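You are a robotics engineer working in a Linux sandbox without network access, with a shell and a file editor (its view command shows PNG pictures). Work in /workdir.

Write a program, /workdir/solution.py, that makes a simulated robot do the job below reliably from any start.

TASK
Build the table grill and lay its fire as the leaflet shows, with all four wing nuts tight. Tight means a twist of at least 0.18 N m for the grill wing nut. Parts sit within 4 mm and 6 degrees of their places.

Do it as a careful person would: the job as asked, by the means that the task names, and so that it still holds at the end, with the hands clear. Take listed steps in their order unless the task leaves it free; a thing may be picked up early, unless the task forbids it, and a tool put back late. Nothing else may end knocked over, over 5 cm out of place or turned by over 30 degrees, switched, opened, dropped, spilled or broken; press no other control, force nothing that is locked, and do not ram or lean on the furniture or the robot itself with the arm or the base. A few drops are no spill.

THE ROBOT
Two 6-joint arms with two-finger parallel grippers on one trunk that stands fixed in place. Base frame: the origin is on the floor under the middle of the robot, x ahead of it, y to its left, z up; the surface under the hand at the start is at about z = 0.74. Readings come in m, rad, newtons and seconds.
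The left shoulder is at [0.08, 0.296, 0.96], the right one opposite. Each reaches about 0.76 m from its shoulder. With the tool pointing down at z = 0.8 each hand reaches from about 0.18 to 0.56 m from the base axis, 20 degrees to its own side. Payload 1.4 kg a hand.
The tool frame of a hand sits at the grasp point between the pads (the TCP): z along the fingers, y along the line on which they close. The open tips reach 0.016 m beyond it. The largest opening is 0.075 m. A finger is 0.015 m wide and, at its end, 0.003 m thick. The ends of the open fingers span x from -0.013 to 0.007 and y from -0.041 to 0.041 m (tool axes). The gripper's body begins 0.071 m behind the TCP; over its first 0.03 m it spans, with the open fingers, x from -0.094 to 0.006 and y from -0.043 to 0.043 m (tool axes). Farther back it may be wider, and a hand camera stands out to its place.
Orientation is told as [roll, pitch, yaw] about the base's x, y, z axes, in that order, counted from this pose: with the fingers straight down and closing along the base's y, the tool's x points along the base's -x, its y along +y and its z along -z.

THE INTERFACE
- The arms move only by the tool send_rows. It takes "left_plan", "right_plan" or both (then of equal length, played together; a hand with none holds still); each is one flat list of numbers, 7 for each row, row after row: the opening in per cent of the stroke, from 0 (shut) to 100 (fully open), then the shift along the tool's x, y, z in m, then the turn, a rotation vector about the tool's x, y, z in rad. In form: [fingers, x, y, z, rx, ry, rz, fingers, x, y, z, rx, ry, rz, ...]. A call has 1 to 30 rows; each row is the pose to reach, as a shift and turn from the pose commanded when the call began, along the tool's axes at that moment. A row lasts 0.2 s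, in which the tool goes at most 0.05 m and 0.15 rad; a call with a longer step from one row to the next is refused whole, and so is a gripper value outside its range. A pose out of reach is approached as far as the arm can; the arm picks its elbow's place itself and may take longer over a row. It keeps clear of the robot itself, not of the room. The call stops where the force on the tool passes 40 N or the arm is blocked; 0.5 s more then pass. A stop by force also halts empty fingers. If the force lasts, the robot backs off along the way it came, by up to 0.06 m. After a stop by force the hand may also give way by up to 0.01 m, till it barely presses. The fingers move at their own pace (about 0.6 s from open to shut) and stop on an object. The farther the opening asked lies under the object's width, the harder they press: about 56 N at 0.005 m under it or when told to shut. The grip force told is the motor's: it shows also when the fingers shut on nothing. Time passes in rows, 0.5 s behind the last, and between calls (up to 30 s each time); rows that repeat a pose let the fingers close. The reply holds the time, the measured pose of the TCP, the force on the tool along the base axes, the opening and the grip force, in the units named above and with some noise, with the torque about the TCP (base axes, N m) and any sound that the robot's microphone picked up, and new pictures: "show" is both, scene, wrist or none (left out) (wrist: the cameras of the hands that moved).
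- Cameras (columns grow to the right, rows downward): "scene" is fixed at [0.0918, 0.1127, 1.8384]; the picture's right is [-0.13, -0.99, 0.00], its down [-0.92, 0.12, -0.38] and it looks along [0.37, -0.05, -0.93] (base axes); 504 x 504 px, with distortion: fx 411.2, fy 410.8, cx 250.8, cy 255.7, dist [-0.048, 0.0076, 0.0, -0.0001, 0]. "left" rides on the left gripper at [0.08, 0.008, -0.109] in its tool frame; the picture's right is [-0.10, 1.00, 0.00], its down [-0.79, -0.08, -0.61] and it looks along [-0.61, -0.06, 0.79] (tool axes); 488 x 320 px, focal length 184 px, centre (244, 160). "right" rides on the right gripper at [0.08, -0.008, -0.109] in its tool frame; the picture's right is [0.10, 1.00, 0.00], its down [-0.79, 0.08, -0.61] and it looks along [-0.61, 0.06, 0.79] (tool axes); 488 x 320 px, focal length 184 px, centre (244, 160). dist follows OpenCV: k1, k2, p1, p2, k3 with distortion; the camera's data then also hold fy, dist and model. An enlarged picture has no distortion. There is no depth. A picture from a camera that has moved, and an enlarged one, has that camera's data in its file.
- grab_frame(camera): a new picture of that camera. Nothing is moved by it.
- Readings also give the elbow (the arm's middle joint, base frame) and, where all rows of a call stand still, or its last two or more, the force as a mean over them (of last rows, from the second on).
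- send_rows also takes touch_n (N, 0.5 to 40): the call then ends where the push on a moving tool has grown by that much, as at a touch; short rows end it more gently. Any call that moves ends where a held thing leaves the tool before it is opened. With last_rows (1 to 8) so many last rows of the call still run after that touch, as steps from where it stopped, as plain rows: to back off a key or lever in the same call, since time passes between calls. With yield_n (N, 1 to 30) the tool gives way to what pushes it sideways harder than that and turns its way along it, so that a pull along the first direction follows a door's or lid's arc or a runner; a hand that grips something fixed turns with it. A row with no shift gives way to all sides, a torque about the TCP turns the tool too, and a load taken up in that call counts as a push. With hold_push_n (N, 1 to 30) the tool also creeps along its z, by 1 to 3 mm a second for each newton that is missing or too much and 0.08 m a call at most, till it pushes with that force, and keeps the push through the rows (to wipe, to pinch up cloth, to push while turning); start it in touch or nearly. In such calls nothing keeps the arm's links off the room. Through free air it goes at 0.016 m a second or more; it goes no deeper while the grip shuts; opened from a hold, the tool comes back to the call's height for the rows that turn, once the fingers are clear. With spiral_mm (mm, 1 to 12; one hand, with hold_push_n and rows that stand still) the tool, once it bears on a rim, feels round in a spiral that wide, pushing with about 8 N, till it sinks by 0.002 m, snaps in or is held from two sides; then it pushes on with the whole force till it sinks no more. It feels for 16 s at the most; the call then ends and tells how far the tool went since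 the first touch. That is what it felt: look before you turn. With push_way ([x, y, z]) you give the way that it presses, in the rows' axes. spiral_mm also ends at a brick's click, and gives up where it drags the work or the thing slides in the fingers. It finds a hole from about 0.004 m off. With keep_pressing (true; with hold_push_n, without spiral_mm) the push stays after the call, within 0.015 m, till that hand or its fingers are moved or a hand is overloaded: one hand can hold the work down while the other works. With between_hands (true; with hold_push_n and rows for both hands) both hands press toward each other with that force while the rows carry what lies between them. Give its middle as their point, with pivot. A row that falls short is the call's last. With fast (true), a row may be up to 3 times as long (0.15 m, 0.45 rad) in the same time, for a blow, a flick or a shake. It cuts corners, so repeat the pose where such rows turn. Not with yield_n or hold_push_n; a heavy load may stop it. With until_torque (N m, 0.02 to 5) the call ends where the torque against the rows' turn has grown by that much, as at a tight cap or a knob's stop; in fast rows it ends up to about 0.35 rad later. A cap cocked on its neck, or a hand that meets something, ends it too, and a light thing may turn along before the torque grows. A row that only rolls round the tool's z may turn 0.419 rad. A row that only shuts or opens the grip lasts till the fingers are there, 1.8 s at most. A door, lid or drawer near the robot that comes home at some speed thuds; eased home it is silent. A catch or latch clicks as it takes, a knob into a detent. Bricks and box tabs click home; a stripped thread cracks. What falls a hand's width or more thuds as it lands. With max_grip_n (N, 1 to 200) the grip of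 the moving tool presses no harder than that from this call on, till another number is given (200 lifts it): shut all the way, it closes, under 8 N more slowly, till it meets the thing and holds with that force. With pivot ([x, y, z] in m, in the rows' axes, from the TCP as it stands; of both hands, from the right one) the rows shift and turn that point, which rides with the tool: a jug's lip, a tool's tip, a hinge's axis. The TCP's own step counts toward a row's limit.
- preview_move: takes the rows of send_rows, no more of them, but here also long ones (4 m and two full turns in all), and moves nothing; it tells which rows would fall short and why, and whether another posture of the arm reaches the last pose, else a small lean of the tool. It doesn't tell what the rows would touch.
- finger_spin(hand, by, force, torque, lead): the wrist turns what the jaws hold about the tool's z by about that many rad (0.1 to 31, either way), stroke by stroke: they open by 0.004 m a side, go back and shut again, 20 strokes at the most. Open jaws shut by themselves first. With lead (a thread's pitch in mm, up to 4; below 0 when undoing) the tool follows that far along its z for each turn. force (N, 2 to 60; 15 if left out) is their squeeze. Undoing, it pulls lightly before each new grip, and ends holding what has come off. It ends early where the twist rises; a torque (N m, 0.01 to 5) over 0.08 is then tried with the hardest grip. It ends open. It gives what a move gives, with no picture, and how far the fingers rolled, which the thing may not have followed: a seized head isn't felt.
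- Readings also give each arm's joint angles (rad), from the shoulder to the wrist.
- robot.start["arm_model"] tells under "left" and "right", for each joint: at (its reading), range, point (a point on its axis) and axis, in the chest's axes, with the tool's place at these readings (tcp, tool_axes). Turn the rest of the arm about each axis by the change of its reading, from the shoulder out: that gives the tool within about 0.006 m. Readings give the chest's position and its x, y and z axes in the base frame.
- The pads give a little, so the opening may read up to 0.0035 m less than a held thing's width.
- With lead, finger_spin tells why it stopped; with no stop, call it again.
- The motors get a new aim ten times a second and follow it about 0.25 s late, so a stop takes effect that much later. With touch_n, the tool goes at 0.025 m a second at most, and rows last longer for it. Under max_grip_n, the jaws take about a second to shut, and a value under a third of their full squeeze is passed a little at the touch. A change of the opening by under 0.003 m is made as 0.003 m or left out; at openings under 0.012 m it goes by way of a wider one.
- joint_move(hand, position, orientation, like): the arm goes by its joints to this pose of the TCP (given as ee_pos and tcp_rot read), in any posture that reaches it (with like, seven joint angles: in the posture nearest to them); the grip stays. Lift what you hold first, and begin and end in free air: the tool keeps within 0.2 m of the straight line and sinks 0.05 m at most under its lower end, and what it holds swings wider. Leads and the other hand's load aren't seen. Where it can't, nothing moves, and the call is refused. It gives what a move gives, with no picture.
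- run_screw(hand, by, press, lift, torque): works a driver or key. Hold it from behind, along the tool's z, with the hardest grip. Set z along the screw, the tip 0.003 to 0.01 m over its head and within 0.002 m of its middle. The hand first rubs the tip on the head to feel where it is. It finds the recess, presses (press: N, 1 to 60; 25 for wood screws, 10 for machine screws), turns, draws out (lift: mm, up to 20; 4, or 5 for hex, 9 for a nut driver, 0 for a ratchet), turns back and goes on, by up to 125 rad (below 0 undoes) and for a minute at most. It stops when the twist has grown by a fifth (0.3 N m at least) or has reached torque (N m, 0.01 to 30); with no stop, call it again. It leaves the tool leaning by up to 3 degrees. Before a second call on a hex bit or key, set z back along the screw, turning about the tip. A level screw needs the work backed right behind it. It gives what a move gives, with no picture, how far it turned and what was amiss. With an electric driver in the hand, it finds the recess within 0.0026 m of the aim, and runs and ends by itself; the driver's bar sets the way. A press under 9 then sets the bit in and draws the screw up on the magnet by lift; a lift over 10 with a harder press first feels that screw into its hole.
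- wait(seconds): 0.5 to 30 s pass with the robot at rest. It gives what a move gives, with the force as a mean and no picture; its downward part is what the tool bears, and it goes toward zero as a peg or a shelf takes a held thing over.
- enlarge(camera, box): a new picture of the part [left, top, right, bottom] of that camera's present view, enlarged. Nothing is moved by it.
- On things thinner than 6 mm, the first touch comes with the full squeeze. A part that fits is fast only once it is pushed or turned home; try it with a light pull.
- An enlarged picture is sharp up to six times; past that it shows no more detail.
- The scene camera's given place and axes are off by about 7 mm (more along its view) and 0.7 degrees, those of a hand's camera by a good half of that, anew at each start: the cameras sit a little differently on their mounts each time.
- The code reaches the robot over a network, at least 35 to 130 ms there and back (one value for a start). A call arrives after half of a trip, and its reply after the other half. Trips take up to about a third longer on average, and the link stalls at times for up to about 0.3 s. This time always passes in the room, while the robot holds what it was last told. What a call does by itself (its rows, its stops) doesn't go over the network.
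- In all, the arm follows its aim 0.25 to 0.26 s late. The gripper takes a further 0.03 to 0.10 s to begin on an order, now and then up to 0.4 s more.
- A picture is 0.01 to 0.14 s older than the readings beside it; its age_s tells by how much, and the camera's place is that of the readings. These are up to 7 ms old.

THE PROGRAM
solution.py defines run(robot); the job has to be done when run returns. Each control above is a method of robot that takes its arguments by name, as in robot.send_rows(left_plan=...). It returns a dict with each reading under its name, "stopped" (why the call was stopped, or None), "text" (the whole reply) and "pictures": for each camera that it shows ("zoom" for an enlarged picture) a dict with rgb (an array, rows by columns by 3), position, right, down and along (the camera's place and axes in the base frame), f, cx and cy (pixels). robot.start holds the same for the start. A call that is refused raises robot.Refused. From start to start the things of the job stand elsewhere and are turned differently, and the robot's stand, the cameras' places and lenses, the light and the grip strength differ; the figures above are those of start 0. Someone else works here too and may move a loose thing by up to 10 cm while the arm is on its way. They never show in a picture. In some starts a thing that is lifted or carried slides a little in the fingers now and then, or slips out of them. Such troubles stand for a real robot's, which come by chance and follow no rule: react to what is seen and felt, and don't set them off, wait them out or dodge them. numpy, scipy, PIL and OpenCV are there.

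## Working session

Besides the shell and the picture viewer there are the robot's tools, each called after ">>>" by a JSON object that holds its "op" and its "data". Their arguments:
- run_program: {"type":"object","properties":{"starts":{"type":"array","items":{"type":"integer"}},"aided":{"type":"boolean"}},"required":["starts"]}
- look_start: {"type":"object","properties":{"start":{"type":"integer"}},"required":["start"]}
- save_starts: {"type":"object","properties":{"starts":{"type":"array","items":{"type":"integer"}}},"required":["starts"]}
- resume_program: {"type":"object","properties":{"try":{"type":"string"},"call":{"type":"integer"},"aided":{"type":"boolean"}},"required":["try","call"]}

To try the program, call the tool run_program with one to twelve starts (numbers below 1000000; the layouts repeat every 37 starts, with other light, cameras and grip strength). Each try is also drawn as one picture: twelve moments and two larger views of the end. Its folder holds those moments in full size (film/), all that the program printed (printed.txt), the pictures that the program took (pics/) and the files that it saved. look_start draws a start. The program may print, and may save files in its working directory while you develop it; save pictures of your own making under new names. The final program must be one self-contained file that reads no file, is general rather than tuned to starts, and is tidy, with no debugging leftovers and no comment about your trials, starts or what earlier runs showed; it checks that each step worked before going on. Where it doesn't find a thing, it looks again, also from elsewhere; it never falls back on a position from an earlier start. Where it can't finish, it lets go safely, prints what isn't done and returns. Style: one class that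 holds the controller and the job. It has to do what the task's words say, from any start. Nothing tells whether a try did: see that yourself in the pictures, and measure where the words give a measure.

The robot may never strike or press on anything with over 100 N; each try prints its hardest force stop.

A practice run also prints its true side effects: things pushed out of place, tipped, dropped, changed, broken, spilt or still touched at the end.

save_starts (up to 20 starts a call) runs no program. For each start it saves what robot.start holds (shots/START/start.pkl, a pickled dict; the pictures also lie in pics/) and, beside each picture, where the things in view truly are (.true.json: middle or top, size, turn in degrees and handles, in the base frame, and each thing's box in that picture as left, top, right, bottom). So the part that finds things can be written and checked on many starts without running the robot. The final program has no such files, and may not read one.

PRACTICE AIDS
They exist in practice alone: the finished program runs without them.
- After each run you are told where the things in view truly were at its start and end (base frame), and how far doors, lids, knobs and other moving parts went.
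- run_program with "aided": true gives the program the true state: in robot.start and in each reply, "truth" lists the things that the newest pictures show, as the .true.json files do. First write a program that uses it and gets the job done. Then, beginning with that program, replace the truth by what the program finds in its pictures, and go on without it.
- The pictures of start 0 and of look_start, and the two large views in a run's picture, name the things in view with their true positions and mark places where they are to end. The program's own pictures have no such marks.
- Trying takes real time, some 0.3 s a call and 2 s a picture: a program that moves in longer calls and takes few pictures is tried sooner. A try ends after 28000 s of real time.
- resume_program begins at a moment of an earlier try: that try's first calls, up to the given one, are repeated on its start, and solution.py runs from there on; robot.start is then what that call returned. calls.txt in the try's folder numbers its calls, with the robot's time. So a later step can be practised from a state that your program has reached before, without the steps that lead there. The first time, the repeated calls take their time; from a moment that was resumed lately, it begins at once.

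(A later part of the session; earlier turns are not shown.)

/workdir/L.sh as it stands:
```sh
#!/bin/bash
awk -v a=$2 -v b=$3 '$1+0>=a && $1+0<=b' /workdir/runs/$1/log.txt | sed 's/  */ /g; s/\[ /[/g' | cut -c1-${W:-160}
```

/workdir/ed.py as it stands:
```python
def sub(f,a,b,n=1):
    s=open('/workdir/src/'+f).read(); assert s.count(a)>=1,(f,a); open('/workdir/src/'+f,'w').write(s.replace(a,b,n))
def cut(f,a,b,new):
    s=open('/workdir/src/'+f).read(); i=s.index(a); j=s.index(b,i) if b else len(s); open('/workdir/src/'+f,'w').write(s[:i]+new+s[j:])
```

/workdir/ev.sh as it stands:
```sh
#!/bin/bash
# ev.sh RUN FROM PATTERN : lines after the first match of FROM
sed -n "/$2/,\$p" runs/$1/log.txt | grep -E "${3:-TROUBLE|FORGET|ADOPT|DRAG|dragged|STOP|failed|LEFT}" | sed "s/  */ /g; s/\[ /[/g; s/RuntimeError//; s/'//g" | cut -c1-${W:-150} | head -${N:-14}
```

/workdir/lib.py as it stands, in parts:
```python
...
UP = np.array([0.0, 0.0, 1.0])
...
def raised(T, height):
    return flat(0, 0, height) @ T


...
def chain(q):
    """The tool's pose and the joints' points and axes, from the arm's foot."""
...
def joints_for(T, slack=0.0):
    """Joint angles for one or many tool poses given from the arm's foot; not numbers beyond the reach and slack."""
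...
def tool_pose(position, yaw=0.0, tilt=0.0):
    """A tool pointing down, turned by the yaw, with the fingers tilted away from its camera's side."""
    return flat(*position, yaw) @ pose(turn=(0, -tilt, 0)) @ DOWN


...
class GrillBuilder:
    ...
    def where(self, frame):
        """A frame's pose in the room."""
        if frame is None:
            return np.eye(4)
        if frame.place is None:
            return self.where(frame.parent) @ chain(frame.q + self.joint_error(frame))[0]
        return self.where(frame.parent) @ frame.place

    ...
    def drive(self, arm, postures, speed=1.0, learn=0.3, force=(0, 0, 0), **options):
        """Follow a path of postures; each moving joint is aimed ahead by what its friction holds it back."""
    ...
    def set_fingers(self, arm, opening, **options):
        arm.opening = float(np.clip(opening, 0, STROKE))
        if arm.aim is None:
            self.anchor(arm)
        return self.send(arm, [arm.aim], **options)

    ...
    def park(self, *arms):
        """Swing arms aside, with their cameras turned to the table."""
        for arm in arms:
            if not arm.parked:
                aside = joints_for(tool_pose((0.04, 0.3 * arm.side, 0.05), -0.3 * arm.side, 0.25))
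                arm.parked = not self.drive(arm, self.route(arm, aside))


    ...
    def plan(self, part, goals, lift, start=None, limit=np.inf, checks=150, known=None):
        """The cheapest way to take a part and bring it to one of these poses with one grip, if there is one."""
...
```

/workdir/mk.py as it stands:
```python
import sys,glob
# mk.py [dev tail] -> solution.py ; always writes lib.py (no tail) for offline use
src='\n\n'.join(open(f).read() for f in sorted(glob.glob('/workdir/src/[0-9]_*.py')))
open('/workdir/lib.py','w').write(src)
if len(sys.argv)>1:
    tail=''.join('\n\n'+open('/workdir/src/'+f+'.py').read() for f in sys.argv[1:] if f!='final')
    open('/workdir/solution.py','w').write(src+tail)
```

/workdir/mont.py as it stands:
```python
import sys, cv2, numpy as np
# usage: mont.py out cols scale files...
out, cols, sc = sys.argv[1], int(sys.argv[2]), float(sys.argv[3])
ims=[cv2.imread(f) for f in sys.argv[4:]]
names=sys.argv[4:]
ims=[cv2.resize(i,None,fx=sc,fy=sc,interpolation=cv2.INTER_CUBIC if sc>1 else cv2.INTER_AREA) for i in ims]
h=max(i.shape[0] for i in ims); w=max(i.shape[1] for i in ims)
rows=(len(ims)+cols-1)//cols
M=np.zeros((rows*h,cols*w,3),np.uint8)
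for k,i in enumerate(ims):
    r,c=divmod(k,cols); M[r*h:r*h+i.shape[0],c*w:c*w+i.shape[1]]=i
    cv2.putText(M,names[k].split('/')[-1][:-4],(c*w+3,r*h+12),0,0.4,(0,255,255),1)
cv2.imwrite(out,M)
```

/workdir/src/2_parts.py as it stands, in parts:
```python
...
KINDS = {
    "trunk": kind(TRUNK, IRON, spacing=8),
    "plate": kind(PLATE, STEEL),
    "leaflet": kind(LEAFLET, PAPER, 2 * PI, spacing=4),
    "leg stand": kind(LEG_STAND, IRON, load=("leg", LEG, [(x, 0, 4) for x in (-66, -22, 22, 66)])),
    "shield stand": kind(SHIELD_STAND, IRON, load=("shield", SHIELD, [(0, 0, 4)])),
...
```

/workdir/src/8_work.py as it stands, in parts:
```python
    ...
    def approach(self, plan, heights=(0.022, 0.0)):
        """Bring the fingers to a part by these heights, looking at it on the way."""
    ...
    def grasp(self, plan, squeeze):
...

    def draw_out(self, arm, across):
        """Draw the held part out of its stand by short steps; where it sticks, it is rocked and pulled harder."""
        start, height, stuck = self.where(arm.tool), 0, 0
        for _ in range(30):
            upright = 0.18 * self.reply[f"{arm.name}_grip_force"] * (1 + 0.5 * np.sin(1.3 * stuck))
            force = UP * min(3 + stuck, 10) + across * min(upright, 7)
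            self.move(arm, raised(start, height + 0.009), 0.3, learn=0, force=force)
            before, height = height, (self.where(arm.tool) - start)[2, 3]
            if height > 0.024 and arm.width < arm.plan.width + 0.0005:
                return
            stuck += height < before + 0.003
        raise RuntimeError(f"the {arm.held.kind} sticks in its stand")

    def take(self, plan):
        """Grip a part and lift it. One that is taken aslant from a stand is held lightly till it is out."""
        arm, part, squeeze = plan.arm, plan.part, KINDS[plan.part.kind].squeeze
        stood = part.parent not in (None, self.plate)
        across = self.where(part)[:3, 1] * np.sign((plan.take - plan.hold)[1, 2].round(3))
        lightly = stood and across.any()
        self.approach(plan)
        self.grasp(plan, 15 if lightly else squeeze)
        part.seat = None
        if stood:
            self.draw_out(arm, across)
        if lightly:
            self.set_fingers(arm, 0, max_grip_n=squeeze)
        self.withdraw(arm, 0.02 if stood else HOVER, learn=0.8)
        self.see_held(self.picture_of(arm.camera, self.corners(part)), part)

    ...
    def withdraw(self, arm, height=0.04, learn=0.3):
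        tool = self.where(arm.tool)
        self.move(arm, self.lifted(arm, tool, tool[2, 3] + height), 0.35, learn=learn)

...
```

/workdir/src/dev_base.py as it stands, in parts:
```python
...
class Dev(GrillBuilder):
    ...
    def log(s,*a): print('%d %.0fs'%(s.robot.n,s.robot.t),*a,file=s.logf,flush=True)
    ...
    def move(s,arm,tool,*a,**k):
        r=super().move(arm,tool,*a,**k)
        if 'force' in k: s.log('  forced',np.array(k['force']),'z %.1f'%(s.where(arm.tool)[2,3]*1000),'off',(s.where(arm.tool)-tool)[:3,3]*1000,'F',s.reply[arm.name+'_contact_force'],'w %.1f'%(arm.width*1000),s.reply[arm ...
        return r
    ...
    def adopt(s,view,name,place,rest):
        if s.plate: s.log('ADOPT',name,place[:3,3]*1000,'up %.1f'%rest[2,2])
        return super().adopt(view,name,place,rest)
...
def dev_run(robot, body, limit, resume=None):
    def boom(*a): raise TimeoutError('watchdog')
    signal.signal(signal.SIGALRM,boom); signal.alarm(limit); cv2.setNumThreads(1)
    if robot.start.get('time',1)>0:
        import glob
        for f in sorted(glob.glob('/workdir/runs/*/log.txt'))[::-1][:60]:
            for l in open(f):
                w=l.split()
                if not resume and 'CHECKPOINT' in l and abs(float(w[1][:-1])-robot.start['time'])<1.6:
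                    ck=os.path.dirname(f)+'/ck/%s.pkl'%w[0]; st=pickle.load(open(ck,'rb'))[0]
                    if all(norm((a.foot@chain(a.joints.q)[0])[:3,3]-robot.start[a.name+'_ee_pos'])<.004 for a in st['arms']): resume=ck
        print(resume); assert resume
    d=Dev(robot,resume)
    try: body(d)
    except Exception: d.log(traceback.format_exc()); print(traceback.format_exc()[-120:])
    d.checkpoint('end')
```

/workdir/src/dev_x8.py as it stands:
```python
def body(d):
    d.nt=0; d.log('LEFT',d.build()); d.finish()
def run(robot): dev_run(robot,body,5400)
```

>>> {"op": "resume_program", "data": {"try": "044_start8", "call": 539}}

```text
start 8: the program ran to its end; ended at 533 s after 13 calls; force stops 0; side effects: none; picture: runs/050_start8/film.png
truly, at the start (base frame, m): grill foot plate middle [0.491, 0.065, 0.752], turned -98.0 degrees; ash pan middle [0.378, 0.516, 0.748], turned -111.0 degrees; grill leg middle [0.635, 0.181, 0.789], turned -90.0 degrees; grill leg middle [0.635, 0.137, 0.789], turned -90.0 degrees; grill leg middle [0.635, 0.093, 0.789], turned -90.0 degrees; grill leg middle [0.635, 0.049, 0.789], turned -90.0 degrees; fire bowl middle [0.547, 0.343, 0.762], turned -94.0 degrees; grill handle middle [0.326, -0.107, 0.747], turned 9.0 degrees; grill handle middle [0.464, -0.118, 0.747], turned 94.0 degrees; charcoal grate middle [0.657, -0.25, 0.747], turned -117.0 degrees; charcoal log middle [0.335, -0.415, 0.754], turned 76.0 degrees; charcoal log middle [0.578, -0.393, 0.754], turned -43.0 degrees; charcoal log middle [0.411, -0.411, 0.754], turned -172.0 degrees; wood-wool firelighter middle [0.321, -0.31, 0.755], turned 145.0 degrees; wood-wool firelighter middle [0.496, -0.368, 0.755], turned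 125.0 degrees; cooking rack middle [0.418, -0.252, 0.759], turned 92.0 degrees
truly, at the end (base frame, m): grill foot plate middle [0.491, 0.065, 0.752], turned -98.0 degrees; ash pan middle [0.378, 0.516, 0.748], turned -111.0 degrees; grill leg middle [0.532, -0.041, 0.791], turned -98.0 degrees; grill leg middle [0.559, 0.156, 0.791], turned -8.0 degrees; grill leg middle [0.45, 0.171, 0.791], turned -8.0 degrees; grill leg middle [0.423, -0.027, 0.791], turned -98.0 degrees; fire bowl middle [0.491, 0.065, 0.788], turned -98.0 degrees; grill handle middle [0.326, -0.107, 0.747], turned 9.0 degrees; grill handle middle [0.464, -0.118, 0.747], turned 94.0 degrees; charcoal grate middle [0.657, -0.25, 0.747], turned -117.0 degrees; charcoal log middle [0.335, -0.415, 0.754], turned 76.0 degrees; charcoal log middle [0.578, -0.393, 0.754], turned -43.0 degrees; charcoal log middle [0.411, -0.411, 0.754], turned -172.0 degrees; wood-wool firelighter middle [0.496, -0.368, 0.755], turned 125.0 degrees; cooking rack middle [0.418, -0.252, 0.759], turned 92.0 degrees; wind shield middle [0.642, -0.075, 0.761], turned -125.0 degrees
/workdir/runs/044_start8/ck/539.pkl
any troubles')
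                                 ^^^^^^^^^^^^^^^^^^^^^^^^^^^^^^^^^^^^^^^
TimeoutError: too many troubles
```

```bash
cd /workdir; N=22 ./ev.sh 050_start8 "PLAN" "TROUBLE|FORGET|ADOPT|PLAN|STOP|forced|failed| held |lower|RESULT"
```

```text
539 0s PLAN shield 17 right cost 19.9 seat [-0. -52.] pad [12. 0. 75.] tilt 45 yaws 90 82 23 23 lean 0.27 from [626.9 -50.2]
551 531s forced [3. 0. 3.] z 835.4 off [3.5 -2.1 0. ] F [-2.8, 0.4, -5.0] w 6.1 15.8
552 533s FORGET shield 17 [669.5 -47.9 791.9]
552 533s TROUBLE shield (the shield slipped out of the fingers) [shift_on, mount, take, take, draw_out, move, move, drive, send, send, call]
```

```bash
cd /workdir; python3 - <<'E'
from ed import *
cut('8_work.py','    def draw_out(','        self.withdraw(arm, 0.02 if stood','''    def draw_up(self, arm, level, forces):
        """Draw the held part up its stand, with one of these forces after the other, till the tool is at a level."""
        start = self.where(arm.tool)
        for force in forces:
            self.move(arm, raised(start, level - start[2, 3]), 0.25, learn=0, force=force)
            if self.where(arm.tool)[2, 3] > level - 0.001:
                return
        raise RuntimeError(f"the {arm.held.kind} sticks in its stand")

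    def take(self, plan):
        """Grip a part and lift it.

        One that is taken aslant from a stand would jam there, so it is held lightly and pressed upright till it is
        nearly out.
        """
        arm, part, squeeze = plan.arm, plan.part, KINDS[plan.part.kind].squeeze
        stood = part.parent not in (None, self.plate)
        across = self.where(part)[:3, 1] * np.sign((plan.take - plan.hold)[1, 2].round(3))
        lightly = stood and across.any()
        self.approach(plan)
        self.grasp(plan, 15 if lightly else squeeze)
        part.seat, level = None, self.where(arm.tool)[2, 3]
        if lightly:
            upright = across * min(0.18 * self.reply[f"{arm.name}_grip_force"], 4)
            self.draw_up(arm, level + 0.015, [UP * 0.4 * n + upright * (1 + 0.4 * np.sin(2 * n)) for n in range(20)])
            self.drive(arm, [arm.joints.q], learn=0)
            self.set_fingers(arm, 0, max_grip_n=squeeze)
        if stood:
            self.draw_up(arm, level + 0.025, [UP * (1 + 1.5 * n) + across * 0.5 * n * (n % 2) for n in range(14)])
''')
E
python3 mk.py dev_base dev_show dev_x10
```

```text
(no output)
```

>>> {"op": "resume_program", "data": {"try": "044_start8", "call": 539}}

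```text
start 8: the program ran to its end; ended at 593 s after 91 calls; force stops 0; side effects: none; picture: runs/051_start8/film.png
truly, at the start (base frame, m): grill foot plate middle [0.491, 0.065, 0.752], turned -98.0 degrees; ash pan middle [0.378, 0.516, 0.748], turned -111.0 degrees; grill leg middle [0.635, 0.181, 0.789], turned -90.0 degrees; grill leg middle [0.635, 0.137, 0.789], turned -90.0 degrees; grill leg middle [0.635, 0.093, 0.789], turned -90.0 degrees; grill leg middle [0.635, 0.049, 0.789], turned -90.0 degrees; fire bowl middle [0.547, 0.343, 0.762], turned -94.0 degrees; grill handle middle [0.326, -0.107, 0.747], turned 9.0 degrees; grill handle middle [0.464, -0.118, 0.747], turned 94.0 degrees; charcoal grate middle [0.657, -0.25, 0.747], turned -117.0 degrees; charcoal log middle [0.335, -0.415, 0.754], turned 76.0 degrees; charcoal log middle [0.578, -0.393, 0.754], turned -43.0 degrees; charcoal log middle [0.411, -0.411, 0.754], turned -172.0 degrees; wood-wool firelighter middle [0.321, -0.31, 0.755], turned 145.0 degrees; wood-wool firelighter middle [0.496, -0.368, 0.755], turned 125.0 degrees; cooking rack middle [0.418, -0.252, 0.759], turned 92.0 degrees
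truly, at the end (base frame, m): grill foot plate middle [0.491, 0.065, 0.752], turned -98.0 degrees; ash pan middle [0.378, 0.516, 0.748], turned -111.0 degrees; grill leg middle [0.532, -0.041, 0.791], turned -98.0 degrees; grill leg middle [0.559, 0.156, 0.791], turned -8.0 degrees; grill leg middle [0.45, 0.171, 0.791], turned -8.0 degrees; grill leg middle [0.423, -0.027, 0.791], turned -98.0 degrees; fire bowl middle [0.491, 0.065, 0.788], turned -98.0 degrees; grill handle middle [0.326, -0.107, 0.747], turned 9.0 degrees; grill handle middle [0.464, -0.118, 0.747], turned 94.0 degrees; charcoal grate middle [0.657, -0.25, 0.747], turned -117.0 degrees; charcoal log middle [0.335, -0.415, 0.754], turned 76.0 degrees; charcoal log middle [0.578, -0.393, 0.754], turned -43.0 degrees; charcoal log middle [0.411, -0.411, 0.754], turned -172.0 degrees; wood-wool firelighter middle [0.321, -0.31, 0.755], turned 145.0 degrees; wood-wool firelighter middle [0.496, -0.368, 0.755], turned 125.0 degrees; cooking rack middle [0.418, -0.252, 0.759], turned 92.0 degrees
/workdir/runs/044_start8/ck/539.pkl
```

```bash
cd /workdir; N=28 ./ev.sh 051_start8 "PLAN" "TROUBLE|FORGET|ADOPT|PLAN|STOP|forced|failed| held |lower|RESULT"
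```

```text
539 0s PLAN shield 17 right cost 19.9 seat [-0. -52.] pad [12. 0. 75.] tilt 45 yaws 90 82 23 23 lean 0.27 from [626.9 -50.2]
554 534s forced [3. 0. 0.] z 834.0 off [0.4 -2.3 -9.6] F [-2.5, -0.2, -4.1] w 5.8 15.3
555 535s forced [4.1 0. 0.4] z 839.5 off [3.1 -1.4 -4.1] F [-3.4, -0.2, -3.4] w 6.1 17.0
556 536s forced [2.1 0. 0.8] z 839.9 off [1.5 -0.7 -3.7] F [7.4, 2.1, -1.2] w 6.0 16.3
557 537s forced [2.7 0. 1.2] z 840.4 off [1.8 -1.1 -3.2] F [12.2, 2.1, -3.6] w 6.0 16.2
558 538s forced [4.2 0. 1.6] z 840.3 off [2. -1.3 -3.3] F [10.2, 2.6, -3.4] w 6.0 16.6
559 539s forced [2.4 0. 2. ] z 841.0 off [1.3 -0.4 -2.6] F [-1.2, -0.7, -3.7] w 6.0 16.2
560 540s forced [2.4 0. 2.4] z 845.1 off [2. -0.4 1.5] F [3.1, 1.1, -3.3] w 6.0 16.6
563 544s forced [0. 0. 1.] z 845.5 off [-10. 1.7 -8.1] F [-4.4, -1.2, -2.0] w 2.4 51.3
564 545s forced [0.5 0. 2.5] z 846.5 off [-8.9 1.4 -7.1] F [5.0, 1.4, -2.8] w 2.2 50.6
565 547s forced [0. 0. 4.] z 877.6 off [9.8 6.6 24. ] F [10.7, 3.4, -1.6] w 1.9 50.9
568 548s held [1.1 0.1 0. 0.5 24.1 2.5] w1.9
590 562s lower [0. 0. 11.] -> [5.5 2.9 23.4 17.7 -18.6 -2.8] F-0 
607 572s lower [-3. -1.7 14.4] -> [-0.9 -0.7 19.8 5.6 -11.5 2.2] F2 
620 579s lower [-2.6 -1.2 11. ] -> [-0.7 0.1 14.4 2.2 -10.1 -1.5] F1 
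624 582s lower [-0. -0. -2.] -> [-0.9 1.4 -1.5 7. 9.5 -0.3] F2 
629 586s RESULT [-0.7 0.6 -0.9 -0.1 6. 1.9] 
```

```bash
cd /workdir; ./L.sh 051_start8 618 629 | cut -c1-110; ls runs/051_start8/o | tail -5 | tr '\n' ' '; python3 mont.py v/b.jpg 3 0.7 $(ls runs/051_start8/o/* | tail -5 | sed -n '1p;2p;5p')
```

```text
619 579s see shield 17 0.87 171 [-2.9 0. -2. -0.2 8.3 -0.5] m0.4
619 579s see plate 10 0.80 799 [-0.5 0.2 -0.4 0.6 -0.2 -0.8] m0.9
619 579s see bowl 12 0.84 550 [0.1 -0.2 -0.1 0.8 0.1 0.8] m0.8
620 579s see plate 10 0.77 1120 [-0.6 -0.5 -0.2 0.3 -0.1 -0.5] m0.7
620 579s see shield 17 0.72 112 [0.8 0.3 -0.1 0.3 -4. -0.2] m0.4
620 579s lower [-2.6 -1.2 11. ] -> [-0.7 0.1 14.4 2.2 -10.1 -1.5] F1 
623 582s see shield 17 0.83 124 [-2.3 -0. -2.3 -0.3 4.6 0.7] m0.4
623 582s see plate 10 0.76 863 [-1.7 -1.3 -0.4 0.8 0. -4.1] m2.0
623 582s see bowl 12 0.84 543 [0.1 -0.1 -0.1 0.2 0.6 0.2] m0.7
624 582s see plate 10 0.77 1109 [-0.3 -0.5 -0.2 0.3 -0.2 0.1] m0.5
624 582s see shield 17 0.80 62 [-0.7 -1.1 -2.3 -15.1 4.3 -2. ] m0.8
624 582s lower [-0. -0. -2.] -> [-0.9 1.4 -1.5 7. 9.5 -0.3] F2 
629 586s see plate 10 0.70 795 [-0.9 -0.3 1.6 4.9 -1.7 -0. ] m3.3
629 586s see shield 17 0.86 147 [0.2 0.6 -1. -0.2 6.2 1. ] m1.0
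629 586s sitting [('shield', 0.86, True)]
629 586s RESULT [-0.7 0.6 -0.9 -0.1 6. 1.9] 
629 586s == CHECKPOINT piece shield real 91 cpu 6
629 586s == CHECKPOINT DONE shield real 91 cpu 6
0619.jpg 0620.jpg 0623.jpg 0624.jpg 0629.jpg 
```

View /workdir/v/b.jpg

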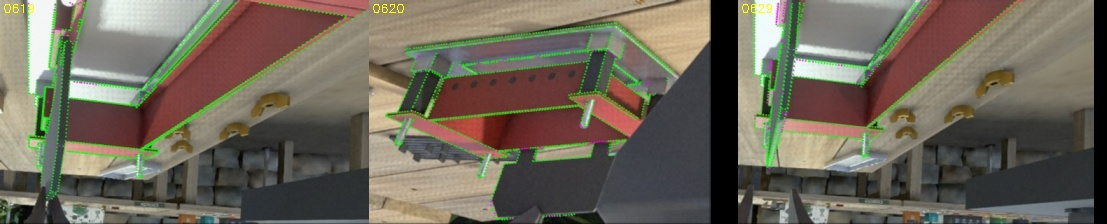

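```bash
cd /workdir; python3 - <<'E'
from ed import *
sub('5_job.py','aside = joints_for(tool_pose((0.04, 0.3 * arm.side, 0.05), -0.3 * arm.side, 0.25))','aside = np.array([1.5 * arm.side, 0.2, 0.15, -0.35, -0.55 * arm.side, -1.9 * arm.side])')
sub('dev_base.py',"if s.plate: s.log('ADOPT'","if s.robot.t>30: s.log('ADOPT'")
sub('dev_base.py',"print(traceback.format_exc()[-120:])","print(traceback.format_exc()[-32:])")
sub('dev_x8.py','5400','7200')
E
python3 mk.py dev_base dev_show dev_x8; python3 -c "
from lib import *
print(chain(np.array([1.5,.2,.15,-.35,-.55,-1.9]))[0].round(2))"
```

```text
[[-0.78  0.34  0.52  0.08]
 [ 0.38  0.92 -0.04  0.33]
 [-0.49  0.17 -0.85  0.03]
 [ 0.    0.    0.    1.  ]]
```

>>> {"op": "run_program", "data": {"starts": [6,17,5,18,23,10]}}

```text
start 6: the program ran to its end; ended at 2511 s after 2561 calls; force stops 1, the hardest at 59 N; side effects: none; picture: runs/052_start6/film.png
truly, at the start (base frame, m): grill foot plate middle [0.509, 0.073, 0.752], turned -89.0 degrees; ash pan middle [0.483, 0.395, 0.748], turned -172.0 degrees; grill leg middle [0.635, 0.231, 0.789], turned -90.0 degrees; grill leg middle [0.635, 0.187, 0.789], turned -90.0 degrees; grill leg middle [0.635, 0.143, 0.789], turned -90.0 degrees; grill leg middle [0.635, 0.099, 0.789], turned -90.0 degrees; fire bowl middle [0.714, 0.438, 0.762], turned 20.0 degrees; grill handle middle [0.413, 0.226, 0.747], turned -89.0 degrees; grill handle middle [0.374, 0.04, 0.747], turned 0.0 degrees; charcoal grate middle [0.596, -0.209, 0.747], turned 86.0 degrees; charcoal log middle [0.361, -0.347, 0.754], turned -94.0 degrees; charcoal log middle [0.669, -0.333, 0.754], turned 112.0 degrees; charcoal log middle [0.339, -0.252, 0.754], turned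 -31.0 degrees; wood-wool firelighter middle [0.521, -0.364, 0.755], turned -179.0 degrees; wood-wool firelighter middle [0.327, -0.016, 0.755], turned 34.0 degrees; cooking rack middle [0.458, -0.202, 0.759], turned -97.0 degrees
truly, at the end (base frame, m): grill foot plate middle [0.509, 0.073, 0.752], turned -89.0 degrees; ash pan middle [0.508, 0.074, 0.754], turned 91.0 degrees; grill leg middle [0.563, 0.173, 0.791], turned -2.0 degrees; grill leg middle [0.565, -0.027, 0.791], turned -91.0 degrees; grill leg middle [0.453, 0.172, 0.791], turned -1.0 degrees; grill leg middle [0.455, -0.028, 0.791], turned -91.0 degrees; fire bowl middle [0.508, 0.074, 0.788], turned -89.0 degrees; grill handle middle [0.508, 0.173, 0.818], turned -90.0 degrees; grill handle middle [0.509, -0.027, 0.818], turned -90.0 degrees; charcoal grate middle [0.508, 0.073, 0.776], turned 91.0 degrees; charcoal log middle [0.508, 0.073, 0.788], turned -90.0 degrees; charcoal log middle [0.505, 0.126, 0.788], turned 90.0 degrees; charcoal log middle [0.509, 0.021, 0.788], turned 91.0 degrees; wood-wool firelighter middle [0.506, 0.098, 0.789], turned 82.0 degrees; wood-wool firelighter middle [0.507, 0.048, 0.789], turned -152.0 degrees; cooking rack middle [0.508, 0.074, 0.825], turned -89.0 degrees
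Trouble: the log does not go in
Trouble: the log does not go in

start 17: the program ran to its end; ended at 3430 s after 3039 calls; force stops 0; side effects: none; picture: runs/052_start17/film.png
truly, at the start (base frame, m): grill foot plate middle [0.493, 0.18, 0.752], turned -96.0 degrees; ash pan middle [0.465, 0.609, 0.748], turned -82.0 degrees; grill leg middle [0.635, 0.331, 0.789], turned -90.0 degrees; grill leg middle [0.635, 0.287, 0.789], turned -90.0 degrees; grill leg middle [0.635, 0.243, 0.789], turned -90.0 degrees; grill leg middle [0.635, 0.199, 0.789], turned -90.0 degrees; fire bowl middle [0.753, 0.56, 0.762], turned 51.0 degrees; grill handle middle [0.418, 0.359, 0.747], turned -112.0 degrees; grill handle middle [0.347, 0.166, 0.747], turned -24.0 degrees; charcoal grate middle [0.79, -0.172, 0.747], turned -80.0 degrees; charcoal log middle [0.5, -0.353, 0.754], turned 32.0 degrees; charcoal log middle [0.42, -0.199, 0.754], turned -26.0 degrees; charcoal log middle [0.521, -0.207, 0.754], turned -174.0 degrees; wood-wool firelighter middle [0.498, -0.275, 0.755], turned 8.0 degrees; wood-wool firelighter middle [0.35, 0.067, 0.755], turned 180.0 degrees; cooking rack middle [0.527, -0.057, 0.759], turned 73.0 degrees
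truly, at the end (base frame, m): grill foot plate middle [0.493, 0.181, 0.752], turned -96.0 degrees; ash pan middle [0.494, 0.18, 0.754], turned 84.0 degrees; grill leg middle [0.538, 0.075, 0.791], turned 82.0 degrees; grill leg middle [0.449, 0.286, 0.791], turned -8.0 degrees; grill leg middle [0.429, 0.087, 0.791], turned 172.0 degrees; fire bowl middle [0.493, 0.18, 0.788], turned -96.0 degrees; grill handle middle [0.482, 0.081, 0.818], turned -95.0 degrees; grill handle middle [0.503, 0.281, 0.818], turned 84.0 degrees; charcoal grate middle [0.621, -0.223, 0.747], turned -31.0 degrees; charcoal log middle [0.5, -0.353, 0.754], turned 32.0 degrees; charcoal log middle [0.42, -0.199, 0.754], turned -26.0 degrees; charcoal log middle [0.515, -0.207, 0.754], turned -175.0 degrees; wood-wool firelighter middle [0.498, -0.275, 0.755], turned 8.0 degrees; wood-wool firelighter middle [0.35, 0.067, 0.755], turned 180.0 degrees; cooking rack middle [0.527, -0.057, 0.759], turned 73.0 degrees; wind shield middle [0.634, 0.095, 0.783], turned -90.0 degrees
Trouble: the grate is not where it was
Trouble: the grate is not found
Trouble: the grate is not found
Trouble: the grate is not found
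Trouble: the grate is not found
Trouble: the grate is not found
Trouble: the grate is not found
TimeoutError: too many troubles

start 5: the program ran to its end; ended at 232 s after 228 calls; force stops 0; side effects: none; picture: runs/052_start5/film.png
truly, at the start (base frame, m): grill foot plate middle [0.331, 0.032, 0.752], turned 91.0 degrees; ash pan middle [0.26, 0.323, 0.748], turned -91.0 degrees; grill leg middle [0.485, 0.181, 0.789], turned -90.0 degrees; grill leg middle [0.485, 0.137, 0.789], turned -90.0 degrees; grill leg middle [0.485, 0.093, 0.789], turned -90.0 degrees; grill leg middle [0.485, 0.049, 0.789], turned -90.0 degrees; fire bowl middle [0.491, 0.354, 0.762], turned 107.0 degrees; grill handle middle [0.184, 0.093, 0.747], turned 9.0 degrees; grill handle middle [0.194, -0.103, 0.747], turned -18.0 degrees; charcoal grate middle [0.604, -0.309, 0.747], turned -162.0 degrees; charcoal log middle [0.228, -0.289, 0.754], turned -149.0 degrees; charcoal log middle [0.514, -0.181, 0.754], turned -23.0 degrees; charcoal log middle [0.277, -0.427, 0.754], turned -144.0 degrees; wood-wool firelighter middle [0.342, -0.458, 0.755], turned -150.0 degrees; wood-wool firelighter middle [0.448, -0.152, 0.755], turned 179.0 degrees; cooking rack middle [0.363, -0.248, 0.759], turned -82.0 degrees
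truly, at the end (base frame, m): grill foot plate middle [0.331, 0.032, 0.752], turned 91.0 degrees; ash pan middle [0.297, 0.398, 0.748], turned -90.0 degrees; grill leg middle [0.485, 0.181, 0.789], turned -90.0 degrees; grill leg middle [0.485, 0.137, 0.789], turned -90.0 degrees; grill leg middle [0.485, 0.093, 0.789], turned -90.0 degrees; grill leg middle [0.485, 0.049, 0.789], turned -90.0 degrees; fire bowl middle [0.491, 0.354, 0.762], turned 107.0 degrees; grill handle middle [0.184, 0.093, 0.747], turned 9.0 degrees; grill handle middle [0.194, -0.103, 0.747], turned -18.0 degrees; charcoal grate middle [0.604, -0.309, 0.747], turned -162.0 degrees; charcoal log middle [0.228, -0.289, 0.754], turned -149.0 degrees; charcoal log middle [0.514, -0.181, 0.754], turned -23.0 degrees; charcoal log middle [0.277, -0.427, 0.754], turned -144.0 degrees; wood-wool firelighter middle [0.342, -0.458, 0.755], turned -150.0 degrees; wood-wool firelighter middle [0.448, -0.152, 0.755], turned 179.0 degrees; cooking rack middle [0.363, -0.248, 0.759], turned -82.0 degrees
Trouble: the pan is not where it was
Trouble: no grip brings the pan to its place
Trouble: no grip brings the pan to its place
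Trouble: no grip brings the pan to its place
Trouble: no grip brings the pan to its place
Trouble: no grip brings the pan to its place
Trouble: the pan is not where it was
TimeoutError: too many troubles

start 18: the program ran to its end; ended at 1491 s after 1411 calls; force stops 29, the hardest at 47 N; side effects: shelter grill is still touched; picture: runs/052_start18/film.png
truly, at the start (base frame, m): grill foot plate middle [0.425, 0.148, 0.752], turned -87.0 degrees; ash pan middle [0.334, 0.59, 0.748], turned 82.0 degrees; grill leg middle [0.535, 0.281, 0.789], turned -90.0 degrees; grill leg middle [0.535, 0.237, 0.789], turned -90.0 degrees; grill leg middle [0.535, 0.193, 0.789], turned -90.0 degrees; grill leg middle [0.535, 0.149, 0.789], turned -90.0 degrees; fire bowl middle [0.6, 0.527, 0.762], turned -34.0 degrees; grill handle middle [0.495, 0.355, 0.747], turned -81.0 degrees; grill handle middle [0.288, -0.255, 0.747], turned -114.0 degrees; charcoal grate middle [0.461, -0.142, 0.747], turned -85.0 degrees; charcoal log middle [0.26, -0.345, 0.754], turned -26.0 degrees; charcoal log middle [0.66, -0.206, 0.754], turned 3.0 degrees; charcoal log middle [0.725, -0.084, 0.754], turned -144.0 degrees; wood-wool firelighter middle [0.221, 0.041, 0.755], turned -148.0 degrees; wood-wool firelighter middle [0.397, -0.276, 0.755], turned 150.0 degrees; cooking rack middle [0.278, -0.109, 0.759], turned -47.0 degrees
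truly, at the end (base frame, m): grill foot plate middle [0.425, 0.148, 0.752], turned -87.0 degrees; ash pan middle [0.427, 0.148, 0.754], turned -87.0 degrees; grill leg middle [0.484, 0.051, 0.791], turned -180.0 degrees; grill leg middle [0.375, 0.046, 0.791], turned -179.0 degrees; grill leg middle [0.476, 0.251, 0.791], turned -180.0 degrees; grill leg middle [0.366, 0.246, 0.791], turned -179.0 degrees; fire bowl middle [0.426, 0.148, 0.788], turned -87.0 degrees; grill handle middle [0.43, 0.048, 0.818], turned -87.0 degrees; grill handle middle [0.42, 0.248, 0.818], turned -87.0 degrees; charcoal grate middle [0.424, 0.149, 0.776], turned 93.0 degrees; charcoal log middle [0.428, 0.097, 0.788], turned 93.0 degrees; charcoal log middle [0.424, 0.148, 0.788], turned 93.0 degrees; charcoal log middle [0.718, -0.087, 0.754], turned -149.0 degrees; wood-wool firelighter middle [0.221, 0.041, 0.755], turned -148.0 degrees; wood-wool firelighter middle [0.397, -0.276, 0.755], turned 150.0 degrees; cooking rack middle [0.278, -0.109, 0.759], turned -47.0 degrees
one
Trouble: the right arm was stopped on its way: stopped in row 6 (right hand): the force on the tool passed its limit at 41 N (the readings are from after the stop); the commanded pose is now the measured one
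Trouble: the right arm was stopped on its way: stopped in row 5 (right hand): the force on the tool passed its limit at 40 N (the readings are from after the stop); the commanded pose is now the measured one
Trouble: the right arm was stopped on its way: stopped in row 5 (right hand): the force on the tool passed its limit at 40 N (the readings are from after the stop); the commanded pose is now the measured one
Trouble: the right arm was stopped on its way: stopped in row 5 (right hand): the force on the tool passed its limit at 40 N (the readings are from after the stop); the commanded pose is now the measured one
Trouble: the right arm was stopped on its way: stopped in row 5 (right hand): the force on the tool passed its limit at 40 N (the readings are from after the stop); the commanded pose is now the measured one
Trouble: the right arm was stopped on its way: stopped in row 5 (right hand): the force on the tool passed its limit at 40 N (the readings are from after the stop); the commanded pose is now the measured one
Trouble: the right arm was stopped on its way: stopped in row 5 (right hand): the force on the tool passed its limit at 40 N (the readings are from after the stop); the commanded pose is now the measured one
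Trouble: the right arm was stopped on its way: stopped in row 4 (right hand): the force on the tool passed its limit at 40 N (the readings are from after the stop); the commanded pose is now the measured one
Trouble: the right arm was stopped on its way: stopped in row 5 (right hand): the force on the tool passed its limit at 40 N (the readings are from after the stop); the commanded pose is now the measured one
Trouble: the right arm was stopped on its way: stopped in row 5 (right hand): the force on the tool passed its limit at 40 N (the readings are from after the stop); the commanded pose is now the measured one
Trouble: the right arm was stopped on its way: stopped in row 5 (right hand): the force on the tool passed its limit at 40 N (the readings are from after the stop); the commanded pose is now the measured one
Trouble: the right arm was stopped on its way: stopped in row 5 (right hand): the force on the tool passed its limit at 40 N (the readings are from after the stop); the commanded pose is now the measured one

start 23: the program ran to its end; ended at 2054 s after 2072 calls; force stops 0; side effects: none; picture: runs/052_start23/film.png
truly, at the start (base frame, m): grill foot plate middle [0.393, 0.006, 0.752], turned -91.0 degrees; ash pan middle [0.343, 0.517, 0.748], turned -66.0 degrees; grill leg middle [0.535, 0.181, 0.789], turned -90.0 degrees; grill leg middle [0.535, 0.137, 0.789], turned -90.0 degrees; grill leg middle [0.535, 0.093, 0.789], turned -90.0 degrees; grill leg middle [0.535, 0.049, 0.789], turned -90.0 degrees; fire bowl middle [0.509, 0.403, 0.762], turned 83.0 degrees; grill handle middle [0.35, 0.218, 0.747], turned -79.0 degrees; grill handle middle [0.5, -0.035, 0.747], turned 177.0 degrees; charcoal grate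 middle [0.511, -0.232, 0.747], turned -93.0 degrees; charcoal log middle [0.26, -0.392, 0.754], turned -173.0 degrees; charcoal log middle [0.395, -0.429, 0.754], turned -86.0 degrees; charcoal log middle [0.632, -0.326, 0.754], turned 41.0 degrees; wood-wool firelighter middle [0.225, -0.042, 0.755], turned 6.0 degrees; wood-wool firelighter middle [0.278, 0.16, 0.755], turned 32.0 degrees; cooking rack middle [0.329, -0.251, 0.759], turned -100.0 degrees
truly, at the end (base frame, m): grill foot plate middle [0.393, 0.006, 0.752], turned -91.0 degrees; ash pan middle [0.393, 0.006, 0.754], turned 89.0 degrees; grill leg middle [0.339, 0.107, 0.791], turned 177.0 degrees; grill leg middle [0.449, 0.105, 0.791], turned 87.0 degrees; grill leg middle [0.336, -0.093, 0.791], turned -93.0 degrees; grill leg middle [0.446, -0.095, 0.791], turned -93.0 degrees; fire bowl middle [0.392, 0.007, 0.788], turned -91.0 degrees; grill handle middle [0.394, 0.106, 0.818], turned -91.0 degrees; grill handle middle [0.391, -0.093, 0.818], turned -91.0 degrees; charcoal grate middle [0.393, 0.008, 0.776], turned -91.0 degrees; charcoal log middle [0.395, 0.008, 0.788], turned -91.0 degrees; charcoal log middle [0.395, 0.061, 0.788], turned 90.0 degrees; charcoal log middle [0.392, -0.045, 0.788], turned 90.0 degrees; wood-wool firelighter middle [0.392, -0.019, 0.789], turned 15.0 degrees; wood-wool firelighter middle [0.394, 0.033, 0.789], turned 70.0 degrees; cooking rack middle [0.392, 0.006, 0.825], turned -90.0 degrees
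Trouble: the leg does not go home
Trouble: the handle does not go in

start 10: the program ran to its end; ended at 2365 s after 2316 calls; force stops 0; side effects: none; picture: runs/052_start10/film.png
truly, at the start (base frame, m): grill foot plate middle [0.511, 0.014, 0.752], turned -89.0 degrees; ash pan middle [0.403, 0.351, 0.748], turned -97.0 degrees; grill leg middle [0.635, 0.181, 0.789], turned -90.0 degrees; grill leg middle [0.635, 0.137, 0.789], turned -90.0 degrees; grill leg middle [0.635, 0.093, 0.789], turned -90.0 degrees; grill leg middle [0.635, 0.049, 0.789], turned -90.0 degrees; fire bowl middle [0.659, 0.378, 0.762], turned 161.0 degrees; grill handle middle [0.378, 0.011, 0.747], turned -165.0 degrees; grill handle middle [0.307, -0.156, 0.747], turned -6.0 degrees; charcoal grate middle [0.662, -0.258, 0.747], turned -111.0 degrees; charcoal log middle [0.345, -0.488, 0.754], turned 77.0 degrees; charcoal log middle [0.538, -0.39, 0.754], turned -100.0 degrees; charcoal log middle [0.567, -0.473, 0.754], turned -146.0 degrees; wood-wool firelighter middle [0.352, -0.305, 0.755], turned -46.0 degrees; wood-wool firelighter middle [0.472, -0.45, 0.755], turned -62.0 degrees; cooking rack middle [0.488, -0.225, 0.759], turned -63.0 degrees
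truly, at the end (base frame, m): grill foot plate middle [0.511, 0.014, 0.752], turned -89.0 degrees; ash pan middle [0.511, 0.014, 0.754], turned 91.0 degrees; grill leg middle [0.568, -0.085, 0.791], turned 179.0 degrees; grill leg middle [0.564, 0.115, 0.791], turned -91.0 degrees; grill leg middle [0.458, -0.087, 0.791], turned 179.0 degrees; grill leg middle [0.454, 0.113, 0.791], turned 179.0 degrees; fire bowl middle [0.51, 0.014, 0.788], turned -89.0 degrees; grill handle middle [0.509, 0.113, 0.818], turned -89.0 degrees; grill handle middle [0.513, -0.087, 0.818], turned -89.0 degrees; charcoal grate middle [0.511, 0.014, 0.776], turned -89.0 degrees; charcoal log middle [0.511, -0.038, 0.788], turned -89.0 degrees; charcoal log middle [0.512, 0.013, 0.788], turned -91.0 degrees; charcoal log middle [0.51, 0.069, 0.788], turned 90.0 degrees; wood-wool firelighter middle [0.51, 0.041, 0.789], turned 66.0 degrees; wood-wool firelighter middle [0.511, -0.012, 0.789], turned 140.0 degrees; cooking rack middle [0.509, 0.013, 0.825], turned -89.0 degrees
Trouble: the bowl slipped out of the fingers
Trouble: the grate is not seen in the fingers
Trouble: the grate is not where it was
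Trouble: the grill is not where it was
Trouble: the left arm cannot reach its aim
Trouble: the grill is not where it was
Trouble: the lighter does not go home
```

```bash
cd /workdir && ls && cat ev.sh && ls tries 2>/dev/null | tail -8
```

```text
C.sh
L.sh
__pycache__
b1.py
b2.py
b3.py
b4.py
b5.py
b6.py
b7.py
bench.py
cal0.pkl
cal2.pkl
cal4.pkl
cal5.pkl
cand
closeups.py
cu.pkl
dev.py
dev2.py
ed.py
ev.sh
geo.py
kin.py
lay
ld.py
lg.sh
lib.py
mk.py
mont.py
parfit.py
parts.py
pics
plan.pkl
runs
shots
solution.py
src
start0
t1.py
t10.py
t11.py
t12.py
t13.py
t14.py
t15.py
t16.py
t17.py
t18.py
t19.py
t2.py
t20.py
t21.py
t22.py
t23.py
t24.py
t25.py
t26.py
t27.py
t28.py
t29.py
t3.py
t30.py
t31.py
t32.py
t33.py
t34.py
t4.py
t5.py
t6.py
t7.py
t8.py
t9.py
v
viz.py
#!/bin/bash
# ev.sh RUN FROM PATTERN : lines after the first match of FROM
sed -n "/$2/,\$p" runs/$1/log.txt | grep -E "${3:-TROUBLE|FORGET|ADOPT|DRAG|dragged|STOP|failed|LEFT}" | sed "s/  */ /g; s/\[ /[/g; s/RuntimeError//; s/'//g" | cut -c1-${W:-150} | head -${N:-14}
```

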